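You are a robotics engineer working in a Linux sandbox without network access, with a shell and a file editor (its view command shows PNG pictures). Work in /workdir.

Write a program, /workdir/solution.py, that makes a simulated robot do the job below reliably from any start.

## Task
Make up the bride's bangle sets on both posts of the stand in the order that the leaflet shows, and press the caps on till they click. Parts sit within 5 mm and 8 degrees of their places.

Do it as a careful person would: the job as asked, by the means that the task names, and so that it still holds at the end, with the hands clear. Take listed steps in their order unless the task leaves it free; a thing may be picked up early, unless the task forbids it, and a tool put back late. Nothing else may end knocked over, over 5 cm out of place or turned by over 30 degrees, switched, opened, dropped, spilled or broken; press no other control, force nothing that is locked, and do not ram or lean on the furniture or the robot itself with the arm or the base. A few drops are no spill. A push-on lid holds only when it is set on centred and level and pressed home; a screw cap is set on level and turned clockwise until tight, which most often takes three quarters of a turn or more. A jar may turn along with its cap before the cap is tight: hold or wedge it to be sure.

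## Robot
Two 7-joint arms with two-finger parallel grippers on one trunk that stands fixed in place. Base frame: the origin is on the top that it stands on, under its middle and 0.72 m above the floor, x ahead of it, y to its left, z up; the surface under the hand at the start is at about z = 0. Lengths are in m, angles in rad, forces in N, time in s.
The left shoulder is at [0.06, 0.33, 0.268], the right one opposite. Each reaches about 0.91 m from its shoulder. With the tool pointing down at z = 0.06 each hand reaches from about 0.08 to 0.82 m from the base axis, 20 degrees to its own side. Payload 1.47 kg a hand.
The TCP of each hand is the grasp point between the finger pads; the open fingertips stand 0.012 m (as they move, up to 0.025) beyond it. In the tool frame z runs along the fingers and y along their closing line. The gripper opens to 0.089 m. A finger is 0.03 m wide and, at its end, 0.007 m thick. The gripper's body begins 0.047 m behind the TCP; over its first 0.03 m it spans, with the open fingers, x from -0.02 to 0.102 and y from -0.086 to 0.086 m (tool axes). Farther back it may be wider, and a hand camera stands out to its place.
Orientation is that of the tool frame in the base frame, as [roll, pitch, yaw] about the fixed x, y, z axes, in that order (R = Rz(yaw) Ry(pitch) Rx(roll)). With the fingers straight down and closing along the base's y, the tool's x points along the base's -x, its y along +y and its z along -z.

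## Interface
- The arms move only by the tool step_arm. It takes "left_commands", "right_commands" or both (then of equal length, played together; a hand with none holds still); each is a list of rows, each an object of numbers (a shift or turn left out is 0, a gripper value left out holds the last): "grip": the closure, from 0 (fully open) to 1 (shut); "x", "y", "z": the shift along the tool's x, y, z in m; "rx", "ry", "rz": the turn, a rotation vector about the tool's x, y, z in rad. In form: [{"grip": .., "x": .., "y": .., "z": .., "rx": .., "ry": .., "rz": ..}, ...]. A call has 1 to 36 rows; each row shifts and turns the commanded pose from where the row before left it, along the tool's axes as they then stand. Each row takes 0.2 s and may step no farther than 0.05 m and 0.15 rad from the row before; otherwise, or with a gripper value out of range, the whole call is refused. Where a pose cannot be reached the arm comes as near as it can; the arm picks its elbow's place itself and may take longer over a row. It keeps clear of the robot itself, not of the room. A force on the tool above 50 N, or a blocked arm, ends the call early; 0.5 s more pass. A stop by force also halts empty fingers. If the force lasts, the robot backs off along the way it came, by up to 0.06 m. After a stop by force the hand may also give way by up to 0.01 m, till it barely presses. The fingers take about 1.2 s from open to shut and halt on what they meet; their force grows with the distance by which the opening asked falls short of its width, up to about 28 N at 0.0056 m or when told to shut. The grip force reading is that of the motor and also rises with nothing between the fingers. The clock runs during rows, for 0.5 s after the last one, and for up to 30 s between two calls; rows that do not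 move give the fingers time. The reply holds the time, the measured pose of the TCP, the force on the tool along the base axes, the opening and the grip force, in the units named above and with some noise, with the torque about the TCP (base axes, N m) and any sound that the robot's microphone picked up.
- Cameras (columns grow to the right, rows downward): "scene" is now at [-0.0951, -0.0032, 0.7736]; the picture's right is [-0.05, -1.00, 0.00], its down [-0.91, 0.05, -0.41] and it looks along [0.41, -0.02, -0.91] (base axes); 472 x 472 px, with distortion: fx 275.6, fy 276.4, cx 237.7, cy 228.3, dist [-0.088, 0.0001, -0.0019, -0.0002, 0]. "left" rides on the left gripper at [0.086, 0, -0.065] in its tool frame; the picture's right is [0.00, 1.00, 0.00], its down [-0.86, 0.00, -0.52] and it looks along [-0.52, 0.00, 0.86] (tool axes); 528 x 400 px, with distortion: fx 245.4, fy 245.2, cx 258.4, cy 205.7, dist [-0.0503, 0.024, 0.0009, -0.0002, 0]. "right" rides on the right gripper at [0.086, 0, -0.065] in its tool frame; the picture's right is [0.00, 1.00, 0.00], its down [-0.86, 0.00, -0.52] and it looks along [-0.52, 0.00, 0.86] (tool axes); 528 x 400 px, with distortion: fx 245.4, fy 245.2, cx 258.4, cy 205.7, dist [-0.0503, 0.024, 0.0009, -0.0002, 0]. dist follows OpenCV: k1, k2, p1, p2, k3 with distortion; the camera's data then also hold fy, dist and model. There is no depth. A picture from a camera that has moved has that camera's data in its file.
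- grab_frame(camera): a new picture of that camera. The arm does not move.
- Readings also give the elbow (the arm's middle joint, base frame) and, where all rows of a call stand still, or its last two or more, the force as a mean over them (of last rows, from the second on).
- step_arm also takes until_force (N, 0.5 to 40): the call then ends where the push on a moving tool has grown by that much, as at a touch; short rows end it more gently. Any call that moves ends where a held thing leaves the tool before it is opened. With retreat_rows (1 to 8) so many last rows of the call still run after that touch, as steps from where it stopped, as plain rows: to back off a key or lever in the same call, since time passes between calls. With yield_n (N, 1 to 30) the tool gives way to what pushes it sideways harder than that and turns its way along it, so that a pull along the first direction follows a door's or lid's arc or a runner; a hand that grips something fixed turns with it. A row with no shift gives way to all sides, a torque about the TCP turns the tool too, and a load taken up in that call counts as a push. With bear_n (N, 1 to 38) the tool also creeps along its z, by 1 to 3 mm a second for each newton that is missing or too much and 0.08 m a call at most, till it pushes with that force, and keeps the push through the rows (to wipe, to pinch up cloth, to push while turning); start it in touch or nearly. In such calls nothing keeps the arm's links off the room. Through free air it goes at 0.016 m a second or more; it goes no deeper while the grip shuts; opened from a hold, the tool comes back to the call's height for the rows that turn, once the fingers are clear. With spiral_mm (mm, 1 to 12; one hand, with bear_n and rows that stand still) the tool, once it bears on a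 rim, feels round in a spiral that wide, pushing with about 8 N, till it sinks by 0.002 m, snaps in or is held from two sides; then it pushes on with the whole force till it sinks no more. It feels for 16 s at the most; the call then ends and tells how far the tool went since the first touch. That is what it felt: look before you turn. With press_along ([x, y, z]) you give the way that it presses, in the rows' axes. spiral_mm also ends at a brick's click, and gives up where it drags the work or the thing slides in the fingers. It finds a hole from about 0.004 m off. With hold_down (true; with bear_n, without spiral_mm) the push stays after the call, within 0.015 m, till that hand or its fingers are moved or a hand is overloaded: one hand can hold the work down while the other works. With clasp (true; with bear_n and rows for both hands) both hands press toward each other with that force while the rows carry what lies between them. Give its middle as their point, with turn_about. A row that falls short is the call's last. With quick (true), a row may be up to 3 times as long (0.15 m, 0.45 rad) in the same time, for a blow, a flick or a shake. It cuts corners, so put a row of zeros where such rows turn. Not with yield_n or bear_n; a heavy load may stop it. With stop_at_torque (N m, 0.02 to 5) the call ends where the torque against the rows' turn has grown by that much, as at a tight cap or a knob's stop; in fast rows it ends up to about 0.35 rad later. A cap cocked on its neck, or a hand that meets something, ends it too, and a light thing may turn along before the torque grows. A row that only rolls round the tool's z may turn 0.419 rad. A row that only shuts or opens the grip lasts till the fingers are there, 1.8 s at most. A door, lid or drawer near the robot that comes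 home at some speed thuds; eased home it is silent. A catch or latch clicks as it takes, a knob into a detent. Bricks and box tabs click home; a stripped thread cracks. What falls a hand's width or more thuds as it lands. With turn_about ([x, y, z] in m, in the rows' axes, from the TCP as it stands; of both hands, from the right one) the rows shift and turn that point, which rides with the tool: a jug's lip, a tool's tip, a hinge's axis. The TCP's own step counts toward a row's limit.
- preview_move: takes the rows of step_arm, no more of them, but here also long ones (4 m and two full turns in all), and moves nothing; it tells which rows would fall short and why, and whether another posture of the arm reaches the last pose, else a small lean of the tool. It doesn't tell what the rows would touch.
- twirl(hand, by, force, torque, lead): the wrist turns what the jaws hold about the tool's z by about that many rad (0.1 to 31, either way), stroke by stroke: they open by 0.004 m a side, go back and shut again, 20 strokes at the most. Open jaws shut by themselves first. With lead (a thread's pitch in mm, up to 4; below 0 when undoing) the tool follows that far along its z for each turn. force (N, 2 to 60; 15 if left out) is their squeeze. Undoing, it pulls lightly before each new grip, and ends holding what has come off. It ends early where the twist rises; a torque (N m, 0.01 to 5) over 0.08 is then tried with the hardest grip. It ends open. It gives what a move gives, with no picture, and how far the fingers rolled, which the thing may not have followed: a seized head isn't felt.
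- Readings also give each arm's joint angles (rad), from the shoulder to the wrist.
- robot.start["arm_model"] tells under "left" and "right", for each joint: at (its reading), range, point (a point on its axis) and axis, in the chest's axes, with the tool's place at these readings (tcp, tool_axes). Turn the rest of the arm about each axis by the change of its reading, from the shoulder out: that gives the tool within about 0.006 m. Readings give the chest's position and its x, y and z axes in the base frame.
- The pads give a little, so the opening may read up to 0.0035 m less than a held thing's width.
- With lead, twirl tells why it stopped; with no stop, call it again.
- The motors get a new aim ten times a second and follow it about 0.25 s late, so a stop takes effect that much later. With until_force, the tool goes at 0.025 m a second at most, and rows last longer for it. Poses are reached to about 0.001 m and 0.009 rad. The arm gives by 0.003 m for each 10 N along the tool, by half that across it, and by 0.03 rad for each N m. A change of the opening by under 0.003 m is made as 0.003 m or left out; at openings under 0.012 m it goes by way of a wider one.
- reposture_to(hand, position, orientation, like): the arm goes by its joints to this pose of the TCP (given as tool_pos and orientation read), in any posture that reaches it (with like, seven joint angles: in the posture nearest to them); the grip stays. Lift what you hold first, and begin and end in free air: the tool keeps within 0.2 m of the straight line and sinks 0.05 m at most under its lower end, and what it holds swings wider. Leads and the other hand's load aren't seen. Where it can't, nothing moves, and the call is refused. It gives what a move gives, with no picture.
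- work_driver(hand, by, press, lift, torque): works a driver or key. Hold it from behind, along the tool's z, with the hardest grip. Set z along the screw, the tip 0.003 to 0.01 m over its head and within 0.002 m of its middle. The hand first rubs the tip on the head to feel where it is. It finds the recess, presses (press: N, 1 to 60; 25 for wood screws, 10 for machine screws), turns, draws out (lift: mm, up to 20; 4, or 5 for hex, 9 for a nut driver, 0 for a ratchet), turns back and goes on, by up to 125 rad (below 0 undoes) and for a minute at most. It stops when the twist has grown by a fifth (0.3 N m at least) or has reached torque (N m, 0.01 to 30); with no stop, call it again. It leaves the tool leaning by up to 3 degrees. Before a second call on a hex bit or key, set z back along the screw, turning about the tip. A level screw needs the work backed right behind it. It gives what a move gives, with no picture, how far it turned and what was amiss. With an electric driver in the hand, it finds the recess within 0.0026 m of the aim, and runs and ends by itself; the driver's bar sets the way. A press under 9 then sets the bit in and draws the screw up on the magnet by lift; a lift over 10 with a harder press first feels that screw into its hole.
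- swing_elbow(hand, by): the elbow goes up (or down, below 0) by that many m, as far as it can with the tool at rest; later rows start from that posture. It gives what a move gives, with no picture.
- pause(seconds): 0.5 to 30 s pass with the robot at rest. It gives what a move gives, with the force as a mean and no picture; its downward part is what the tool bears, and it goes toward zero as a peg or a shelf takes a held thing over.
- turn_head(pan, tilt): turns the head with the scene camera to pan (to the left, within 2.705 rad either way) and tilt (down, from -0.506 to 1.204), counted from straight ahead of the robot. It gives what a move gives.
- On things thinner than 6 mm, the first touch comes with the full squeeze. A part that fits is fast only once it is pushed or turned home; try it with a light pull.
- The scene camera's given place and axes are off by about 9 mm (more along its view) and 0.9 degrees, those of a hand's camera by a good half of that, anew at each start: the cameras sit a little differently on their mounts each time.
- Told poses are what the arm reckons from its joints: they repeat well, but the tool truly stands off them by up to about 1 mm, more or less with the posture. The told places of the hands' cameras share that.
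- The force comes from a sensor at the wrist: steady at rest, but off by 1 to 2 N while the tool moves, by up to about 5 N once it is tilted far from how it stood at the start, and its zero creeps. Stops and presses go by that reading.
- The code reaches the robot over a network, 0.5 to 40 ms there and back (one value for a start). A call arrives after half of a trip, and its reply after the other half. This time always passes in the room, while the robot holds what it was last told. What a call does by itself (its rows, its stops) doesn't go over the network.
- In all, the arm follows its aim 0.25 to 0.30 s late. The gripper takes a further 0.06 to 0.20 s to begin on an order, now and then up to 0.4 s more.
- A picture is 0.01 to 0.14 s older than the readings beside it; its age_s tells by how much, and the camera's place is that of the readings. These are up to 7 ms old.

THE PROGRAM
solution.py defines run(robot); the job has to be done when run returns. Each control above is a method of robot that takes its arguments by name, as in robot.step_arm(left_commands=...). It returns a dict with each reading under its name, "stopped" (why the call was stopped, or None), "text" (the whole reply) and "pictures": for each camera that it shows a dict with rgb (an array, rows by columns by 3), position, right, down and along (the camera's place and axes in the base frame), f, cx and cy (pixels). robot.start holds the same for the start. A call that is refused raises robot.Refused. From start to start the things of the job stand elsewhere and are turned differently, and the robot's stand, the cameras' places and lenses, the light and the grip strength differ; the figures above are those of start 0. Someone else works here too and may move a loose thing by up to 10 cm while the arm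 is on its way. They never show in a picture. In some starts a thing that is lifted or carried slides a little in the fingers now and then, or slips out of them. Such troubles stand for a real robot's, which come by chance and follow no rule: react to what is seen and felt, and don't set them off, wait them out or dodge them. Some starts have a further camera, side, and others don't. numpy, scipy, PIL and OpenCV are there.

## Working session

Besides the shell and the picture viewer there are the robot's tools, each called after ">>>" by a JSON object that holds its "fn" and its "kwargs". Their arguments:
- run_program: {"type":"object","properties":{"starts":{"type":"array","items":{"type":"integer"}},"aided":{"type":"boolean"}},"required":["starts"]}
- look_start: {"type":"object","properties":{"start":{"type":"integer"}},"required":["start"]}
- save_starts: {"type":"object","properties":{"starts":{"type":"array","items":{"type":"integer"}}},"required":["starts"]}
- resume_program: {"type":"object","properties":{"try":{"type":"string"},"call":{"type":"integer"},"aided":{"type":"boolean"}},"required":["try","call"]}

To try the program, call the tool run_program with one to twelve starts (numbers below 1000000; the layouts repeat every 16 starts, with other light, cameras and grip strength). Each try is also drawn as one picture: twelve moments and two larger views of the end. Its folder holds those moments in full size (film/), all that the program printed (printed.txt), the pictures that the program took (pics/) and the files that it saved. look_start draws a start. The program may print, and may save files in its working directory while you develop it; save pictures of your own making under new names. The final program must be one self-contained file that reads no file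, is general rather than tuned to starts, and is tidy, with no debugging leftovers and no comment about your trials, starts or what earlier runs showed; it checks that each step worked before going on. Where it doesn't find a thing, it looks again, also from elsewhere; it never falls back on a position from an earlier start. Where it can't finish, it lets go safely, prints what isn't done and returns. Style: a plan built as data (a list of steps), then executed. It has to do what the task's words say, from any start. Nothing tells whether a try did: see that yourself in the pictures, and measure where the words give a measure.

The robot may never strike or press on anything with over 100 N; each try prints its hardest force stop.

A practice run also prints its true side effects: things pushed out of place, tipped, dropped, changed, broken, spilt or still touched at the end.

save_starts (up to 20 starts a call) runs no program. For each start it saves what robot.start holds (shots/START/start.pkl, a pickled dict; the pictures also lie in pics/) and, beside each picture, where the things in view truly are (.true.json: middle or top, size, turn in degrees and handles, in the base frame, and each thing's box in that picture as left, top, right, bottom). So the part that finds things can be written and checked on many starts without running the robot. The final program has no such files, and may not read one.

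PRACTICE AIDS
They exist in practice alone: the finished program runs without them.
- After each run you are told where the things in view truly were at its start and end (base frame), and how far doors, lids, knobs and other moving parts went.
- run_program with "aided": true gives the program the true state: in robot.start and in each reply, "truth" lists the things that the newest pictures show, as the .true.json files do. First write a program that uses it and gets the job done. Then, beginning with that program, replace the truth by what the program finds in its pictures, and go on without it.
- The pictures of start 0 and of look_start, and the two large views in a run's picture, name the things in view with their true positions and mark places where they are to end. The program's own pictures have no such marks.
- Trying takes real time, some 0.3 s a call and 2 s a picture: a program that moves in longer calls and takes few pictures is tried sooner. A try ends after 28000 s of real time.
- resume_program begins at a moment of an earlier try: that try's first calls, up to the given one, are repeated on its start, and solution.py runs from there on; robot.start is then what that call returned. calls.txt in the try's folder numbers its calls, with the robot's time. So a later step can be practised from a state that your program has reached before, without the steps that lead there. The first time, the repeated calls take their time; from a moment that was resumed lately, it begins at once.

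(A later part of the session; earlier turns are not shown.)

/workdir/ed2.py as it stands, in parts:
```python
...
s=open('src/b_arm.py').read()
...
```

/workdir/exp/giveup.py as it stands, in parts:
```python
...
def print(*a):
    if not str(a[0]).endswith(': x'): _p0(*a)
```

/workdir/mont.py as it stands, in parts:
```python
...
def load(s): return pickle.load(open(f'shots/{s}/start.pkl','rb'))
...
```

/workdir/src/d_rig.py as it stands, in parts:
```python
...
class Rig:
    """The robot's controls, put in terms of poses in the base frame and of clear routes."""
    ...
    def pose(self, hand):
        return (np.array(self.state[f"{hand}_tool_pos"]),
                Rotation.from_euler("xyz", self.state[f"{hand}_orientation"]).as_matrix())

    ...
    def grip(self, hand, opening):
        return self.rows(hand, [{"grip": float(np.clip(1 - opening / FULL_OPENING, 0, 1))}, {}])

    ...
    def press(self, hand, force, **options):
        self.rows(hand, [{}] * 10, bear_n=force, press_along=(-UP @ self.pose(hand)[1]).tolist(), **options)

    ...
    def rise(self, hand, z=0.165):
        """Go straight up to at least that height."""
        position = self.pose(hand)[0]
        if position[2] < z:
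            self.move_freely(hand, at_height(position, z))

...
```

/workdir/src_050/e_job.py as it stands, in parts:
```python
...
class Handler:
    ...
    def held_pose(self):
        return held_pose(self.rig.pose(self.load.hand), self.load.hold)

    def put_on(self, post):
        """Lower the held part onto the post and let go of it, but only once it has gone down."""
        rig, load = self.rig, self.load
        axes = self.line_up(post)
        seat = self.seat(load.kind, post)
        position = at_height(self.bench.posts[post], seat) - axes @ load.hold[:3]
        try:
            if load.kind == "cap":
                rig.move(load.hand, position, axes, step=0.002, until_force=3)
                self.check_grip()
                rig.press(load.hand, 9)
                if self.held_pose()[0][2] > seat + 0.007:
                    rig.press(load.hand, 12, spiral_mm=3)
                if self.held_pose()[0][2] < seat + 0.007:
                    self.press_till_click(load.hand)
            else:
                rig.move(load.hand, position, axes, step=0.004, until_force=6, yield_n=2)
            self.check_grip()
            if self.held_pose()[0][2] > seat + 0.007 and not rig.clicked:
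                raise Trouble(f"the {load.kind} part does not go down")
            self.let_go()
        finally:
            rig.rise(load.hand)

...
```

View /workdir/v/s.jpg

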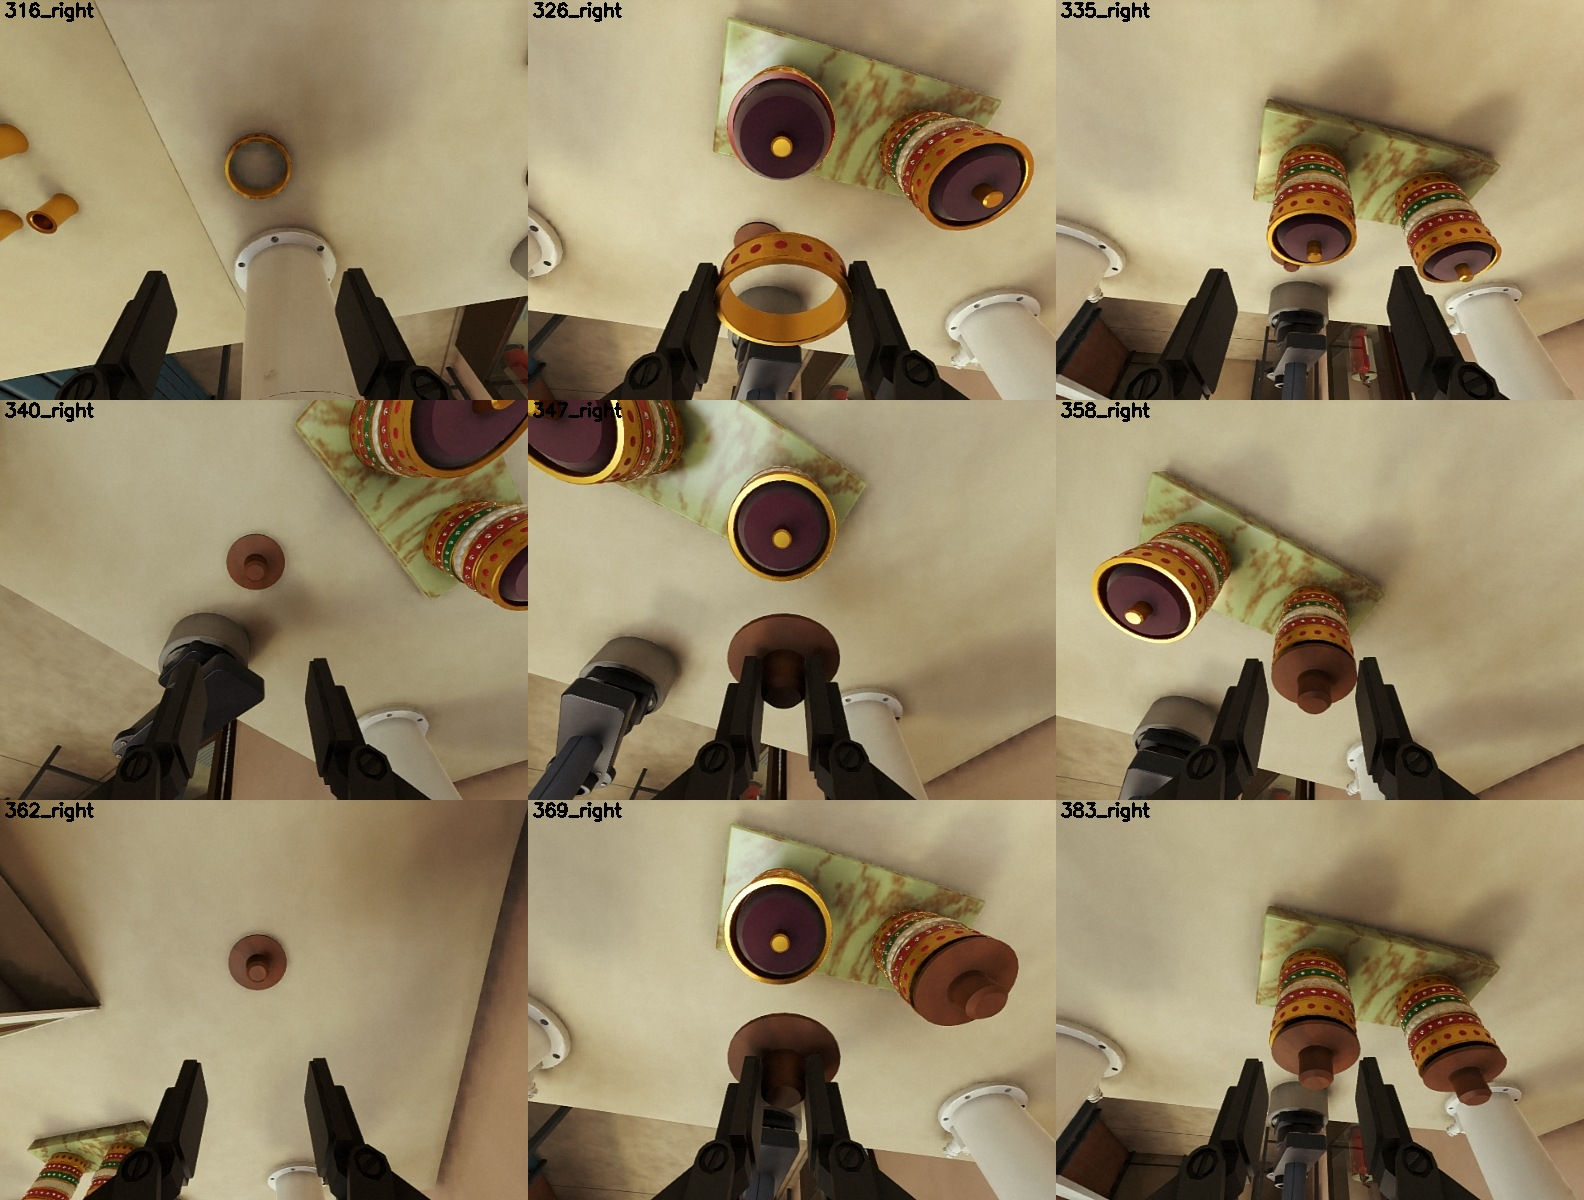

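```bash
cd /workdir && cp solution.py final_054.py && mkdir -p src_054 && cp src/* src_054/ && sed -n 1,33p solution.py; sed -n 876,944p solution.py; cat mk.sh; cat > solution.py <<'E'
def run(robot):
    print(robot.start["text"])
    robot.grab_frame(camera="right")
E
```

```text
"""Make up the bridal bangle sets on both posts of the stand and press the caps on.

The plan is a list of steps, each of which is carried out and checked: the hand cameras find the stand,
read the order of the bangles off the leaflet and find the loose parts; then the parts go on one by one.
Lengths are in metres, angles in radians and forces in newtons, in the robot's base frame.
"""
from collections import Counter
from contextlib import suppress
from dataclasses import dataclass, field, replace
from itertools import product
from typing import Callable

import cv2
import numpy as np
from scipy import ndimage
from scipy.optimize import least_squares
from scipy.spatial.transform import Rotation

HANDS = ("left", "right")
UP = np.array([0.0, 0.0, 1.0])

# The kit.
LAYERS = 6
BANGLES, UPTURNED = ("gold", "red", "green", "pearl"), "upturned cap"
HEIGHT = {"gold": 0.016, "red": 0.012, "green": 0.012, "pearl": 0.012, "cap": 0.026, UPTURNED: 0.026}
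BANGLE_OUTER, BANGLE_RIM, BANGLE_INNER = 0.031, 0.0303, 0.0272
CAP_RADIUS, CAP_RIM, KNOB_RADIUS, KNOB_CROWN = 0.030, 0.004, 0.0112, 0.008
PLATE_HALF, PLATE_TOP = (0.05, 0.11), 0.020
POST_SPACING, POST_RADIUS, POST_SHOULDER, CROWN_RADIUS, POST_TOP = 0.116, 0.026, 0.097, 0.0215, 0.103
PIN_RADIUS, PIN_TOP = 0.0051, 0.114
LEAFLET_WIDTH, LEAFLET_HEIGHT, LEAFLET_LEAN = 0.425, 0.265, 0.52


class Rig:
    """The robot's controls, put in terms of poses in the base frame and of clear routes."""

    def __init__(self, robot, bench):
        self.robot, self.bench, self.state = robot, bench, robot.start
        self.arms = {hand: Arm(robot.start, hand) for hand in HANDS}
        self.feet = [at_height(arm.shoulder, 0) for arm in self.arms.values()]
        self.loaded = dict.fromkeys(HANDS, False)
        self.mounts = {}            # of the hand cameras that are calibrated
        self.shunned = {hand: [] for hand in HANDS}     # postures that could not be reached for this part
        self.clicked = False        # whether a cap was heard to snap home

    def call(self, control, **arguments):
        """Run one control; returns why it was stopped, or None."""
        try:
            self.state = getattr(self.robot, control)(**arguments)
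        except self.robot.Refused as refusal:
            raise Trouble(f"{control} was refused: {refusal}") from None
        self.clicked |= any(sound in str(self.state.get("heard")) for sound in ("snap", "click"))
        return self.state["stopped"]

    def pose(self, hand):
        return (np.array(self.state[f"{hand}_tool_pos"]),
                Rotation.from_euler("xyz", self.state[f"{hand}_orientation"]).as_matrix())

    def joints(self, hand):
        return np.array(self.state[f"{hand}_joint angles"])

    def opening(self, hand):
        return self.state[f"{hand}_grip_width"]

    def force(self, hand):
        return np.array(self.state.get(f"{hand}_mean force", self.state[f"{hand}_force"]))

    def rows(self, hand, rows, **options):
        return self.call("step_arm", **{f"{hand}_commands": rows}, **options)

    def grip(self, hand, opening):
        return self.rows(hand, [{"grip": float(np.clip(1 - opening / FULL_OPENING, 0, 1))}, {}])

    def move(self, hand, position, axes=None, step=0.03, rest=0, **options):
        """Go straight to a pose, then stand still for some rows; returns why it was stopped, or None."""
        start, R = self.pose(hand)
        turn = np.zeros(3) if axes is None else Rotation.from_matrix(R.T @ axes).as_rotvec()
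        count = int(np.clip(np.ceil(max(norm(position - start) / step, norm(turn) / 0.1)), 1, 36 - rest))
        rows = []
        for _ in range(count):
            values = np.concatenate([R.T @ (position - start), turn]) / count
            rows.append(dict(zip(("x", "y", "z", "rx", "ry", "rz"), values.tolist())))
            R = R @ spin(turn / count)
        return self.rows(hand, rows + [{}] * rest, **options)

    def press(self, hand, force, **options):
        self.rows(hand, [{}] * 10, bear_n=force, press_along=(-UP @ self.pose(hand)[1]).tolist(), **options)

    def move_freely(self, hand, position, axes=None, **options):
        """A straight move that has to arrive."""
        stopped = self.move(hand, position, axes, **options)
        if not stopped and norm(self.pose(hand)[0] - position) > 0.004:
            stopped = self.move(hand, position, axes, **options)
        if stopped or norm(self.pose(hand)[0] - position) > 0.004:
            raise Trouble(stopped or "the arm fell short")

    def rise(self, hand, z=0.165):
        """Go straight up to at least that height."""
        position = self.pose(hand)[0]
        if position[2] < z:
            self.move_freely(hand, at_height(position, z))

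#!/bin/sh
if [ "$1" = final ]; then cat src/*.py > solution.py; else cat src/*.py exp/dev.py $1 > solution.py; fi
python3 -c "import solution" && wc -l solution.py
```

>>> {"fn": "resume_program", "kwargs": {"try": "054_start97613", "call": 332}}

```text
start 97613: the program ran to its end; ended at 452 s after 1 calls; force stops 0; side effects: bridal cap b is still touched; picture: runs/055_start97613/film.png
truly, at the start (base frame, m): kara bangle middle [0.12, -0.07, 0.008], turned -62.0 degrees; kara bangle middle [0.242, -0.262, 0.008], turned 124.0 degrees; lac bangle middle [0.444, -0.163, 0.006], turned -20.0 degrees; lac bangle middle [0.438, 0.256, 0.006], turned -107.0 degrees; lac bangle middle [0.456, -0.271, 0.006], turned -41.0 degrees; lac bangle middle [0.25, 0.155, 0.006], turned 53.0 degrees; pearl bangle middle [0.25, -0.419, 0.006], turned 6.0 degrees; pearl bangle middle [0.137, 0.154, 0.006], turned -161.0 degrees; lac bangle middle [0.317, 0.294, 0.006], turned -75.0 degrees; kara bangle middle [0.202, 0.325, 0.008], turned 145.0 degrees; kara bangle middle [0.404, -0.04, 0.008], turned -150.0 degrees; post cap middle [0.121, 0.035, 0.013], turned -127.0 degrees; post cap middle [0.535, -0.379, 0.013], turned 17.0 degrees; bridal bangle stand middle [0.275, -0.015, 0.057], turned -90.0 degrees; leaflet middle [0.626, 0.021, 0.133], turned -89.0 degrees
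truly, at the end (base frame, m): kara bangle middle [0.27, 0.042, 0.028], turned -27.0 degrees; kara bangle middle [0.272, -0.075, 0.092], turned 125.0 degrees; lac bangle middle [0.272, -0.076, 0.042], turned 2.0 degrees; lac bangle middle [0.271, -0.075, 0.078], turned -106.0 degrees; lac bangle middle [0.269, 0.041, 0.054], turned 1.0 degrees; lac bangle middle [0.271, -0.075, 0.054], turned 9.0 degrees; pearl bangle middle [0.269, 0.04, 0.066], turned 91.0 degrees; pearl bangle middle [0.273, -0.074, 0.066], turned -145.0 degrees; lac bangle middle [0.27, 0.041, 0.078], turned 16.0 degrees; lac bangle middle [0.27, 0.042, 0.042], turned -91.0 degrees; kara bangle middle [0.27, 0.042, 0.092], turned 177.0 degrees; kara bangle middle [0.271, -0.076, 0.028], turned -147.0 degrees; post cap middle [0.272, -0.076, 0.116], turned -140.0 degrees; post cap middle [0.27, 0.04, 0.117], turned 47.0 degrees; bridal bangle stand middle [0.271, -0.018, 0.057], turned -89.0 degrees; leaflet middle [0.626, 0.021, 0.133], turned -89.0 degrees
time_s: 451.9
left_tool_pos: [0.4203, 0.329, 0.3801]
left_orientation: [-3.142, 0.0, 0.0]
left_force: [0.6, -0.2, 0.5]
left_mean force: [0.62, -0.09, 0.47]
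left_wrist_torque: [0.0, 0.08, 0.01]
left_grip_width: 0.0739
left_finger_force: 0.3
left_joint angles: [0.016, -0.382, -0.01, 1.983, -0.003, 1.541, 0.007]
left_elbow: [-0.001, 0.332, 0.559]
right_tool_pos: [0.2713, 0.0403, 0.1422]
right_orientation: [-3.136, 0.017, 0.256]
right_force: [1.4, -2.5, 10.7]
right_mean force: [0.39, -1.42, 8.57]
right_wrist_torque: [0.01, -0.08, 0.0]
right_grip_width: 0.0216
right_finger_force: 26.7
right_joint angles: [1.77, -0.028, -0.723, 2.328, -0.002, 0.843, 0.794]
right_elbow: [0.0882, -0.293, 0.562]
right joints allow a turn about the tool's z of: [2.269, -3.84]
the right tool went since the first touch: [-0.0047, -0.0031, -0.0003]
chest position: [0.0, 0.0001, 0.2681]
chest axes: [[1.0, 0.0, 0.0001], [0.0, 1.0, 0.0], [-0.0001, 0.0, 1.0]]
head pan, tilt: [-0.129, 1.093]
```

>>> {"fn": "resume_program", "kwargs": {"try": "054_start97613", "call": 331}}

```text
start 97613: the program ran to its end; ended at 434 s after 1 calls; force stops 0; side effects: bridal cap b is still touched; picture: runs/056_start97613/film.png
truly, at the start (base frame, m): kara bangle middle [0.12, -0.07, 0.008], turned -62.0 degrees; kara bangle middle [0.242, -0.262, 0.008], turned 124.0 degrees; lac bangle middle [0.444, -0.163, 0.006], turned -20.0 degrees; lac bangle middle [0.438, 0.256, 0.006], turned -107.0 degrees; lac bangle middle [0.456, -0.271, 0.006], turned -41.0 degrees; lac bangle middle [0.25, 0.155, 0.006], turned 53.0 degrees; pearl bangle middle [0.25, -0.419, 0.006], turned 6.0 degrees; pearl bangle middle [0.137, 0.154, 0.006], turned -161.0 degrees; lac bangle middle [0.317, 0.294, 0.006], turned -75.0 degrees; kara bangle middle [0.202, 0.325, 0.008], turned 145.0 degrees; kara bangle middle [0.404, -0.04, 0.008], turned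 -150.0 degrees; post cap middle [0.121, 0.035, 0.013], turned -127.0 degrees; post cap middle [0.535, -0.379, 0.013], turned 17.0 degrees; bridal bangle stand middle [0.275, -0.015, 0.057], turned -90.0 degrees; leaflet middle [0.626, 0.021, 0.133], turned -89.0 degrees
truly, at the end (base frame, m): kara bangle middle [0.275, 0.044, 0.028], turned -28.0 degrees; kara bangle middle [0.274, -0.073, 0.092], turned 124.0 degrees; lac bangle middle [0.274, -0.073, 0.042], turned 1.0 degrees; lac bangle middle [0.274, -0.073, 0.078], turned -107.0 degrees; lac bangle middle [0.274, 0.043, 0.054], turned 0.0 degrees; lac bangle middle [0.274, -0.073, 0.054], turned 8.0 degrees; pearl bangle middle [0.274, 0.043, 0.066], turned 90.0 degrees; pearl bangle middle [0.275, -0.071, 0.066], turned -146.0 degrees; lac bangle middle [0.274, 0.044, 0.078], turned 15.0 degrees; lac bangle middle [0.274, 0.044, 0.042], turned -92.0 degrees; kara bangle middle [0.274, 0.044, 0.092], turned 176.0 degrees; kara bangle middle [0.274, -0.073, 0.028], turned -148.0 degrees; post cap middle [0.275, -0.073, 0.116], turned -141.0 degrees; post cap middle [0.275, 0.043, 0.123], turned 47.0 degrees; bridal bangle stand middle [0.275, -0.015, 0.057], turned -90.0 degrees; leaflet middle [0.626, 0.021, 0.133], turned -89.0 degrees
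time_s: 434.2
left_tool_pos: [0.4203, 0.3289, 0.3801]
left_orientation: [-3.142, 0.0, 0.0]
left_force: [0.6, -0.2, 0.4]
left_mean force: [0.65, -0.16, 0.43]
left_wrist_torque: [0.0, 0.09, 0.0]
left_grip_width: 0.0739
left_finger_force: 0.3
left_joint angles: [0.016, -0.382, -0.01, 1.983, -0.003, 1.541, 0.007]
left_elbow: [-0.001, 0.332, 0.559]
right_tool_pos: [0.2762, 0.0435, 0.1484]
right_orientation: [3.142, 0.023, 0.261]
right_force: [1.6, -1.9, 1.7]
right_mean force: [0.48, -3.46, 7.39]
right_wrist_torque: [0.03, -0.11, 0.0]
right_grip_width: 0.0216
right_finger_force: 26.7
right_joint angles: [1.845, -0.016, -0.805, 2.293, 0.005, 0.874, 0.777]
right_elbow: [0.0882, -0.289, 0.562]
right joints allow a turn about the tool's z of: [2.269, -3.84]
chest position: [0.0, 0.0001, 0.2681]
chest axes: [[1.0, 0.0, 0.0], [0.0, 1.0, 0.0], [0.0, 0.0, 1.0]]
head pan, tilt: [-0.129, 1.093]
```

>>> {"fn": "resume_program", "kwargs": {"try": "054_start97613", "call": 330}}

```text
start 97613: the program ran to its end; ended at 432 s after 1 calls; force stops 0; side effects: bridal cap b is still touched; picture: runs/057_start97613/film.png
truly, at the start (base frame, m): kara bangle middle [0.12, -0.07, 0.008], turned -62.0 degrees; kara bangle middle [0.242, -0.262, 0.008], turned 124.0 degrees; lac bangle middle [0.444, -0.163, 0.006], turned -20.0 degrees; lac bangle middle [0.438, 0.256, 0.006], turned -107.0 degrees; lac bangle middle [0.456, -0.271, 0.006], turned -41.0 degrees; lac bangle middle [0.25, 0.155, 0.006], turned 53.0 degrees; pearl bangle middle [0.25, -0.419, 0.006], turned 6.0 degrees; pearl bangle middle [0.137, 0.154, 0.006], turned -161.0 degrees; lac bangle middle [0.317, 0.294, 0.006], turned -75.0 degrees; kara bangle middle [0.202, 0.325, 0.008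], turned 145.0 degrees; kara bangle middle [0.404, -0.04, 0.008], turned -150.0 degrees; post cap middle [0.121, 0.035, 0.013], turned -127.0 degrees; post cap middle [0.535, -0.379, 0.013], turned 17.0 degrees; bridal bangle stand middle [0.275, -0.015, 0.057], turned -90.0 degrees; leaflet middle [0.626, 0.021, 0.133], turned -89.0 degrees
truly, at the end (base frame, m): kara bangle middle [0.275, 0.044, 0.028], turned -28.0 degrees; kara bangle middle [0.274, -0.073, 0.092], turned 124.0 degrees; lac bangle middle [0.274, -0.073, 0.042], turned 1.0 degrees; lac bangle middle [0.274, -0.073, 0.078], turned -107.0 degrees; lac bangle middle [0.274, 0.043, 0.054], turned 0.0 degrees; lac bangle middle [0.274, -0.073, 0.054], turned 8.0 degrees; pearl bangle middle [0.274, 0.043, 0.066], turned 90.0 degrees; pearl bangle middle [0.275, -0.071, 0.066], turned -146.0 degrees; lac bangle middle [0.274, 0.044, 0.078], turned 15.0 degrees; lac bangle middle [0.274, 0.044, 0.042], turned -92.0 degrees; kara bangle middle [0.274, 0.044, 0.092], turned 176.0 degrees; kara bangle middle [0.274, -0.073, 0.028], turned -148.0 degrees; post cap middle [0.275, -0.073, 0.116], turned -141.0 degrees; post cap middle [0.275, 0.044, 0.126], turned 47.0 degrees; bridal bangle stand middle [0.275, -0.015, 0.057], turned -90.0 degrees; leaflet middle [0.626, 0.021, 0.133], turned -89.0 degrees
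time_s: 431.6
left_tool_pos: [0.4203, 0.3289, 0.3801]
left_orientation: [-3.142, 0.0, 0.0]
left_force: [0.6, -0.2, 0.3]
left_wrist_torque: [0.0, 0.07, 0.0]
left_grip_width: 0.0739
left_finger_force: 0.1
left_joint angles: [0.016, -0.382, -0.01, 1.983, -0.003, 1.541, 0.007]
left_elbow: [-0.0011, 0.332, 0.5593]
right_tool_pos: [0.2758, 0.0436, 0.1517]
right_orientation: [3.141, 0.017, 0.264]
right_force: [-0.2, -0.7, 0.9]
right_wrist_torque: [0.09, -0.07, 0.01]
right_grip_width: 0.0216
right_finger_force: 26.6
right_joint angles: [1.85, -0.026, -0.805, 2.293, -0.009, 0.878, 0.787]
right_elbow: [0.089, -0.292, 0.562]
right joints allow a turn about the tool's z of: [2.269, -3.84]
chest position: [0.0, 0.0001, 0.2681]
chest axes: [[1.0, 0.0, 0.0], [0.0, 1.0, 0.0], [0.0, 0.0, 1.0]]
head pan, tilt: [-0.129, 1.093]
stopped in row 6 (right hand): the force on the tool changed by as much as was asked; the commanded pose now lies on the row's line, as far along as the tool got
```

```bash
cd /workdir && python3 - <<'E'
p='src/e_job.py'; s=open(p).read()
old='''                if self.held_pose()[0][2] > seat + 0.007:
                    rig.press(load.hand, 12, spiral_mm=3)
'''
new='''                for search in ({}, {"spiral_mm": 3}):       # with the cap on its pin, a search drags the stand
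                    if self.held_pose()[0][2] > seat + 0.007:
                        rig.press(load.hand, 12, **search)
'''
assert s.count(old)==1; open(p,'w').write(s.replace(old,new))
E
cat src/*.py > solution.py; cat >> solution.py <<'E'


def run(robot):
    import types
    rig = Rig.__new__(Rig)
    rig.robot, rig.state, rig.clicked = robot, robot.start, False
    for force in (12, 19, 28):
        if not rig.clicked:
            rig.press("right", force)
            print(force, rig.pose("right")[0], rig.force("right"), rig.state.get("heard"))
    rig.grip("right", 0.045)
    rig.rise("right", 0.2)
E
```

```text
(no output)
```

>>> {"fn": "resume_program", "kwargs": {"try": "054_start97613", "call": 331}}

```text
start 97613: the program ran to its end; ended at 443 s after 5 calls; force stops 0; side effects: none; picture: runs/058_start97613/film.png
truly, at the start (base frame, m): kara bangle middle [0.12, -0.07, 0.008], turned -62.0 degrees; kara bangle middle [0.242, -0.262, 0.008], turned 124.0 degrees; lac bangle middle [0.444, -0.163, 0.006], turned -20.0 degrees; lac bangle middle [0.438, 0.256, 0.006], turned -107.0 degrees; lac bangle middle [0.456, -0.271, 0.006], turned -41.0 degrees; lac bangle middle [0.25, 0.155, 0.006], turned 53.0 degrees; pearl bangle middle [0.25, -0.419, 0.006], turned 6.0 degrees; pearl bangle middle [0.137, 0.154, 0.006], turned -161.0 degrees; lac bangle middle [0.317, 0.294, 0.006], turned -75.0 degrees; kara bangle middle [0.202, 0.325, 0.008], turned 145.0 degrees; kara bangle middle [0.404, -0.04, 0.008], turned -150.0 degrees; post cap middle [0.121, 0.035, 0.013], turned -127.0 degrees; post cap middle [0.535, -0.379, 0.013], turned 17.0 degrees; bridal bangle stand middle [0.275, -0.015, 0.057], turned -90.0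 degrees; leaflet middle [0.626, 0.021, 0.133], turned -89.0 degrees
truly, at the end (base frame, m): kara bangle middle [0.275, 0.045, 0.028], turned -28.0 degrees; kara bangle middle [0.274, -0.073, 0.092], turned 124.0 degrees; lac bangle middle [0.274, -0.073, 0.042], turned 1.0 degrees; lac bangle middle [0.274, -0.072, 0.078], turned -107.0 degrees; lac bangle middle [0.274, 0.043, 0.054], turned 0.0 degrees; lac bangle middle [0.274, -0.072, 0.054], turned 8.0 degrees; pearl bangle middle [0.274, 0.043, 0.066], turned 90.0 degrees; pearl bangle middle [0.275, -0.071, 0.066], turned -146.0 degrees; lac bangle middle [0.274, 0.044, 0.078], turned 15.0 degrees; lac bangle middle [0.274, 0.045, 0.042], turned -92.0 degrees; kara bangle middle [0.274, 0.044, 0.092], turned 176.0 degrees; kara bangle middle [0.274, -0.073, 0.028], turned -148.0 degrees; post cap middle [0.275, -0.073, 0.116], turned -141.0 degrees; post cap middle [0.275, 0.043, 0.116], turned 47.0 degrees; bridal bangle stand middle [0.275, -0.015, 0.057], turned -90.0 degrees; leaflet middle [0.626, 0.021, 0.133], turned -89.0 degrees
12 [0.276  0.0434 0.1423] [ 0.79 -4.93  9.48] None
19 [0.276  0.0432 0.1402] [-1.39 -8.74 17.71] snap
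```

```bash
cd /workdir && ./mk.sh final; md5sum solution.py; awk 'length>120' solution.py; diff final_054.py solution.py; ls runs | grep -E "start(1120(00|02|06|09|12|13)|1136(01|03|05|08|11|14))$"
```

```text
1727 solution.py
3307ae7e2daccabe01f51851c0dae72d  solution.py
1569,1570c1569,1571
<                 if self.held_pose()[0][2] > seat + 0.007:
<                     rig.press(load.hand, 12, spiral_mm=3)
---
>                 for search in ({}, {"spiral_mm": 3}):       # with the cap on its pin, a search drags the stand
>                     if self.held_pose()[0][2] > seat + 0.007:
>                         rig.press(load.hand, 12, **search)
```

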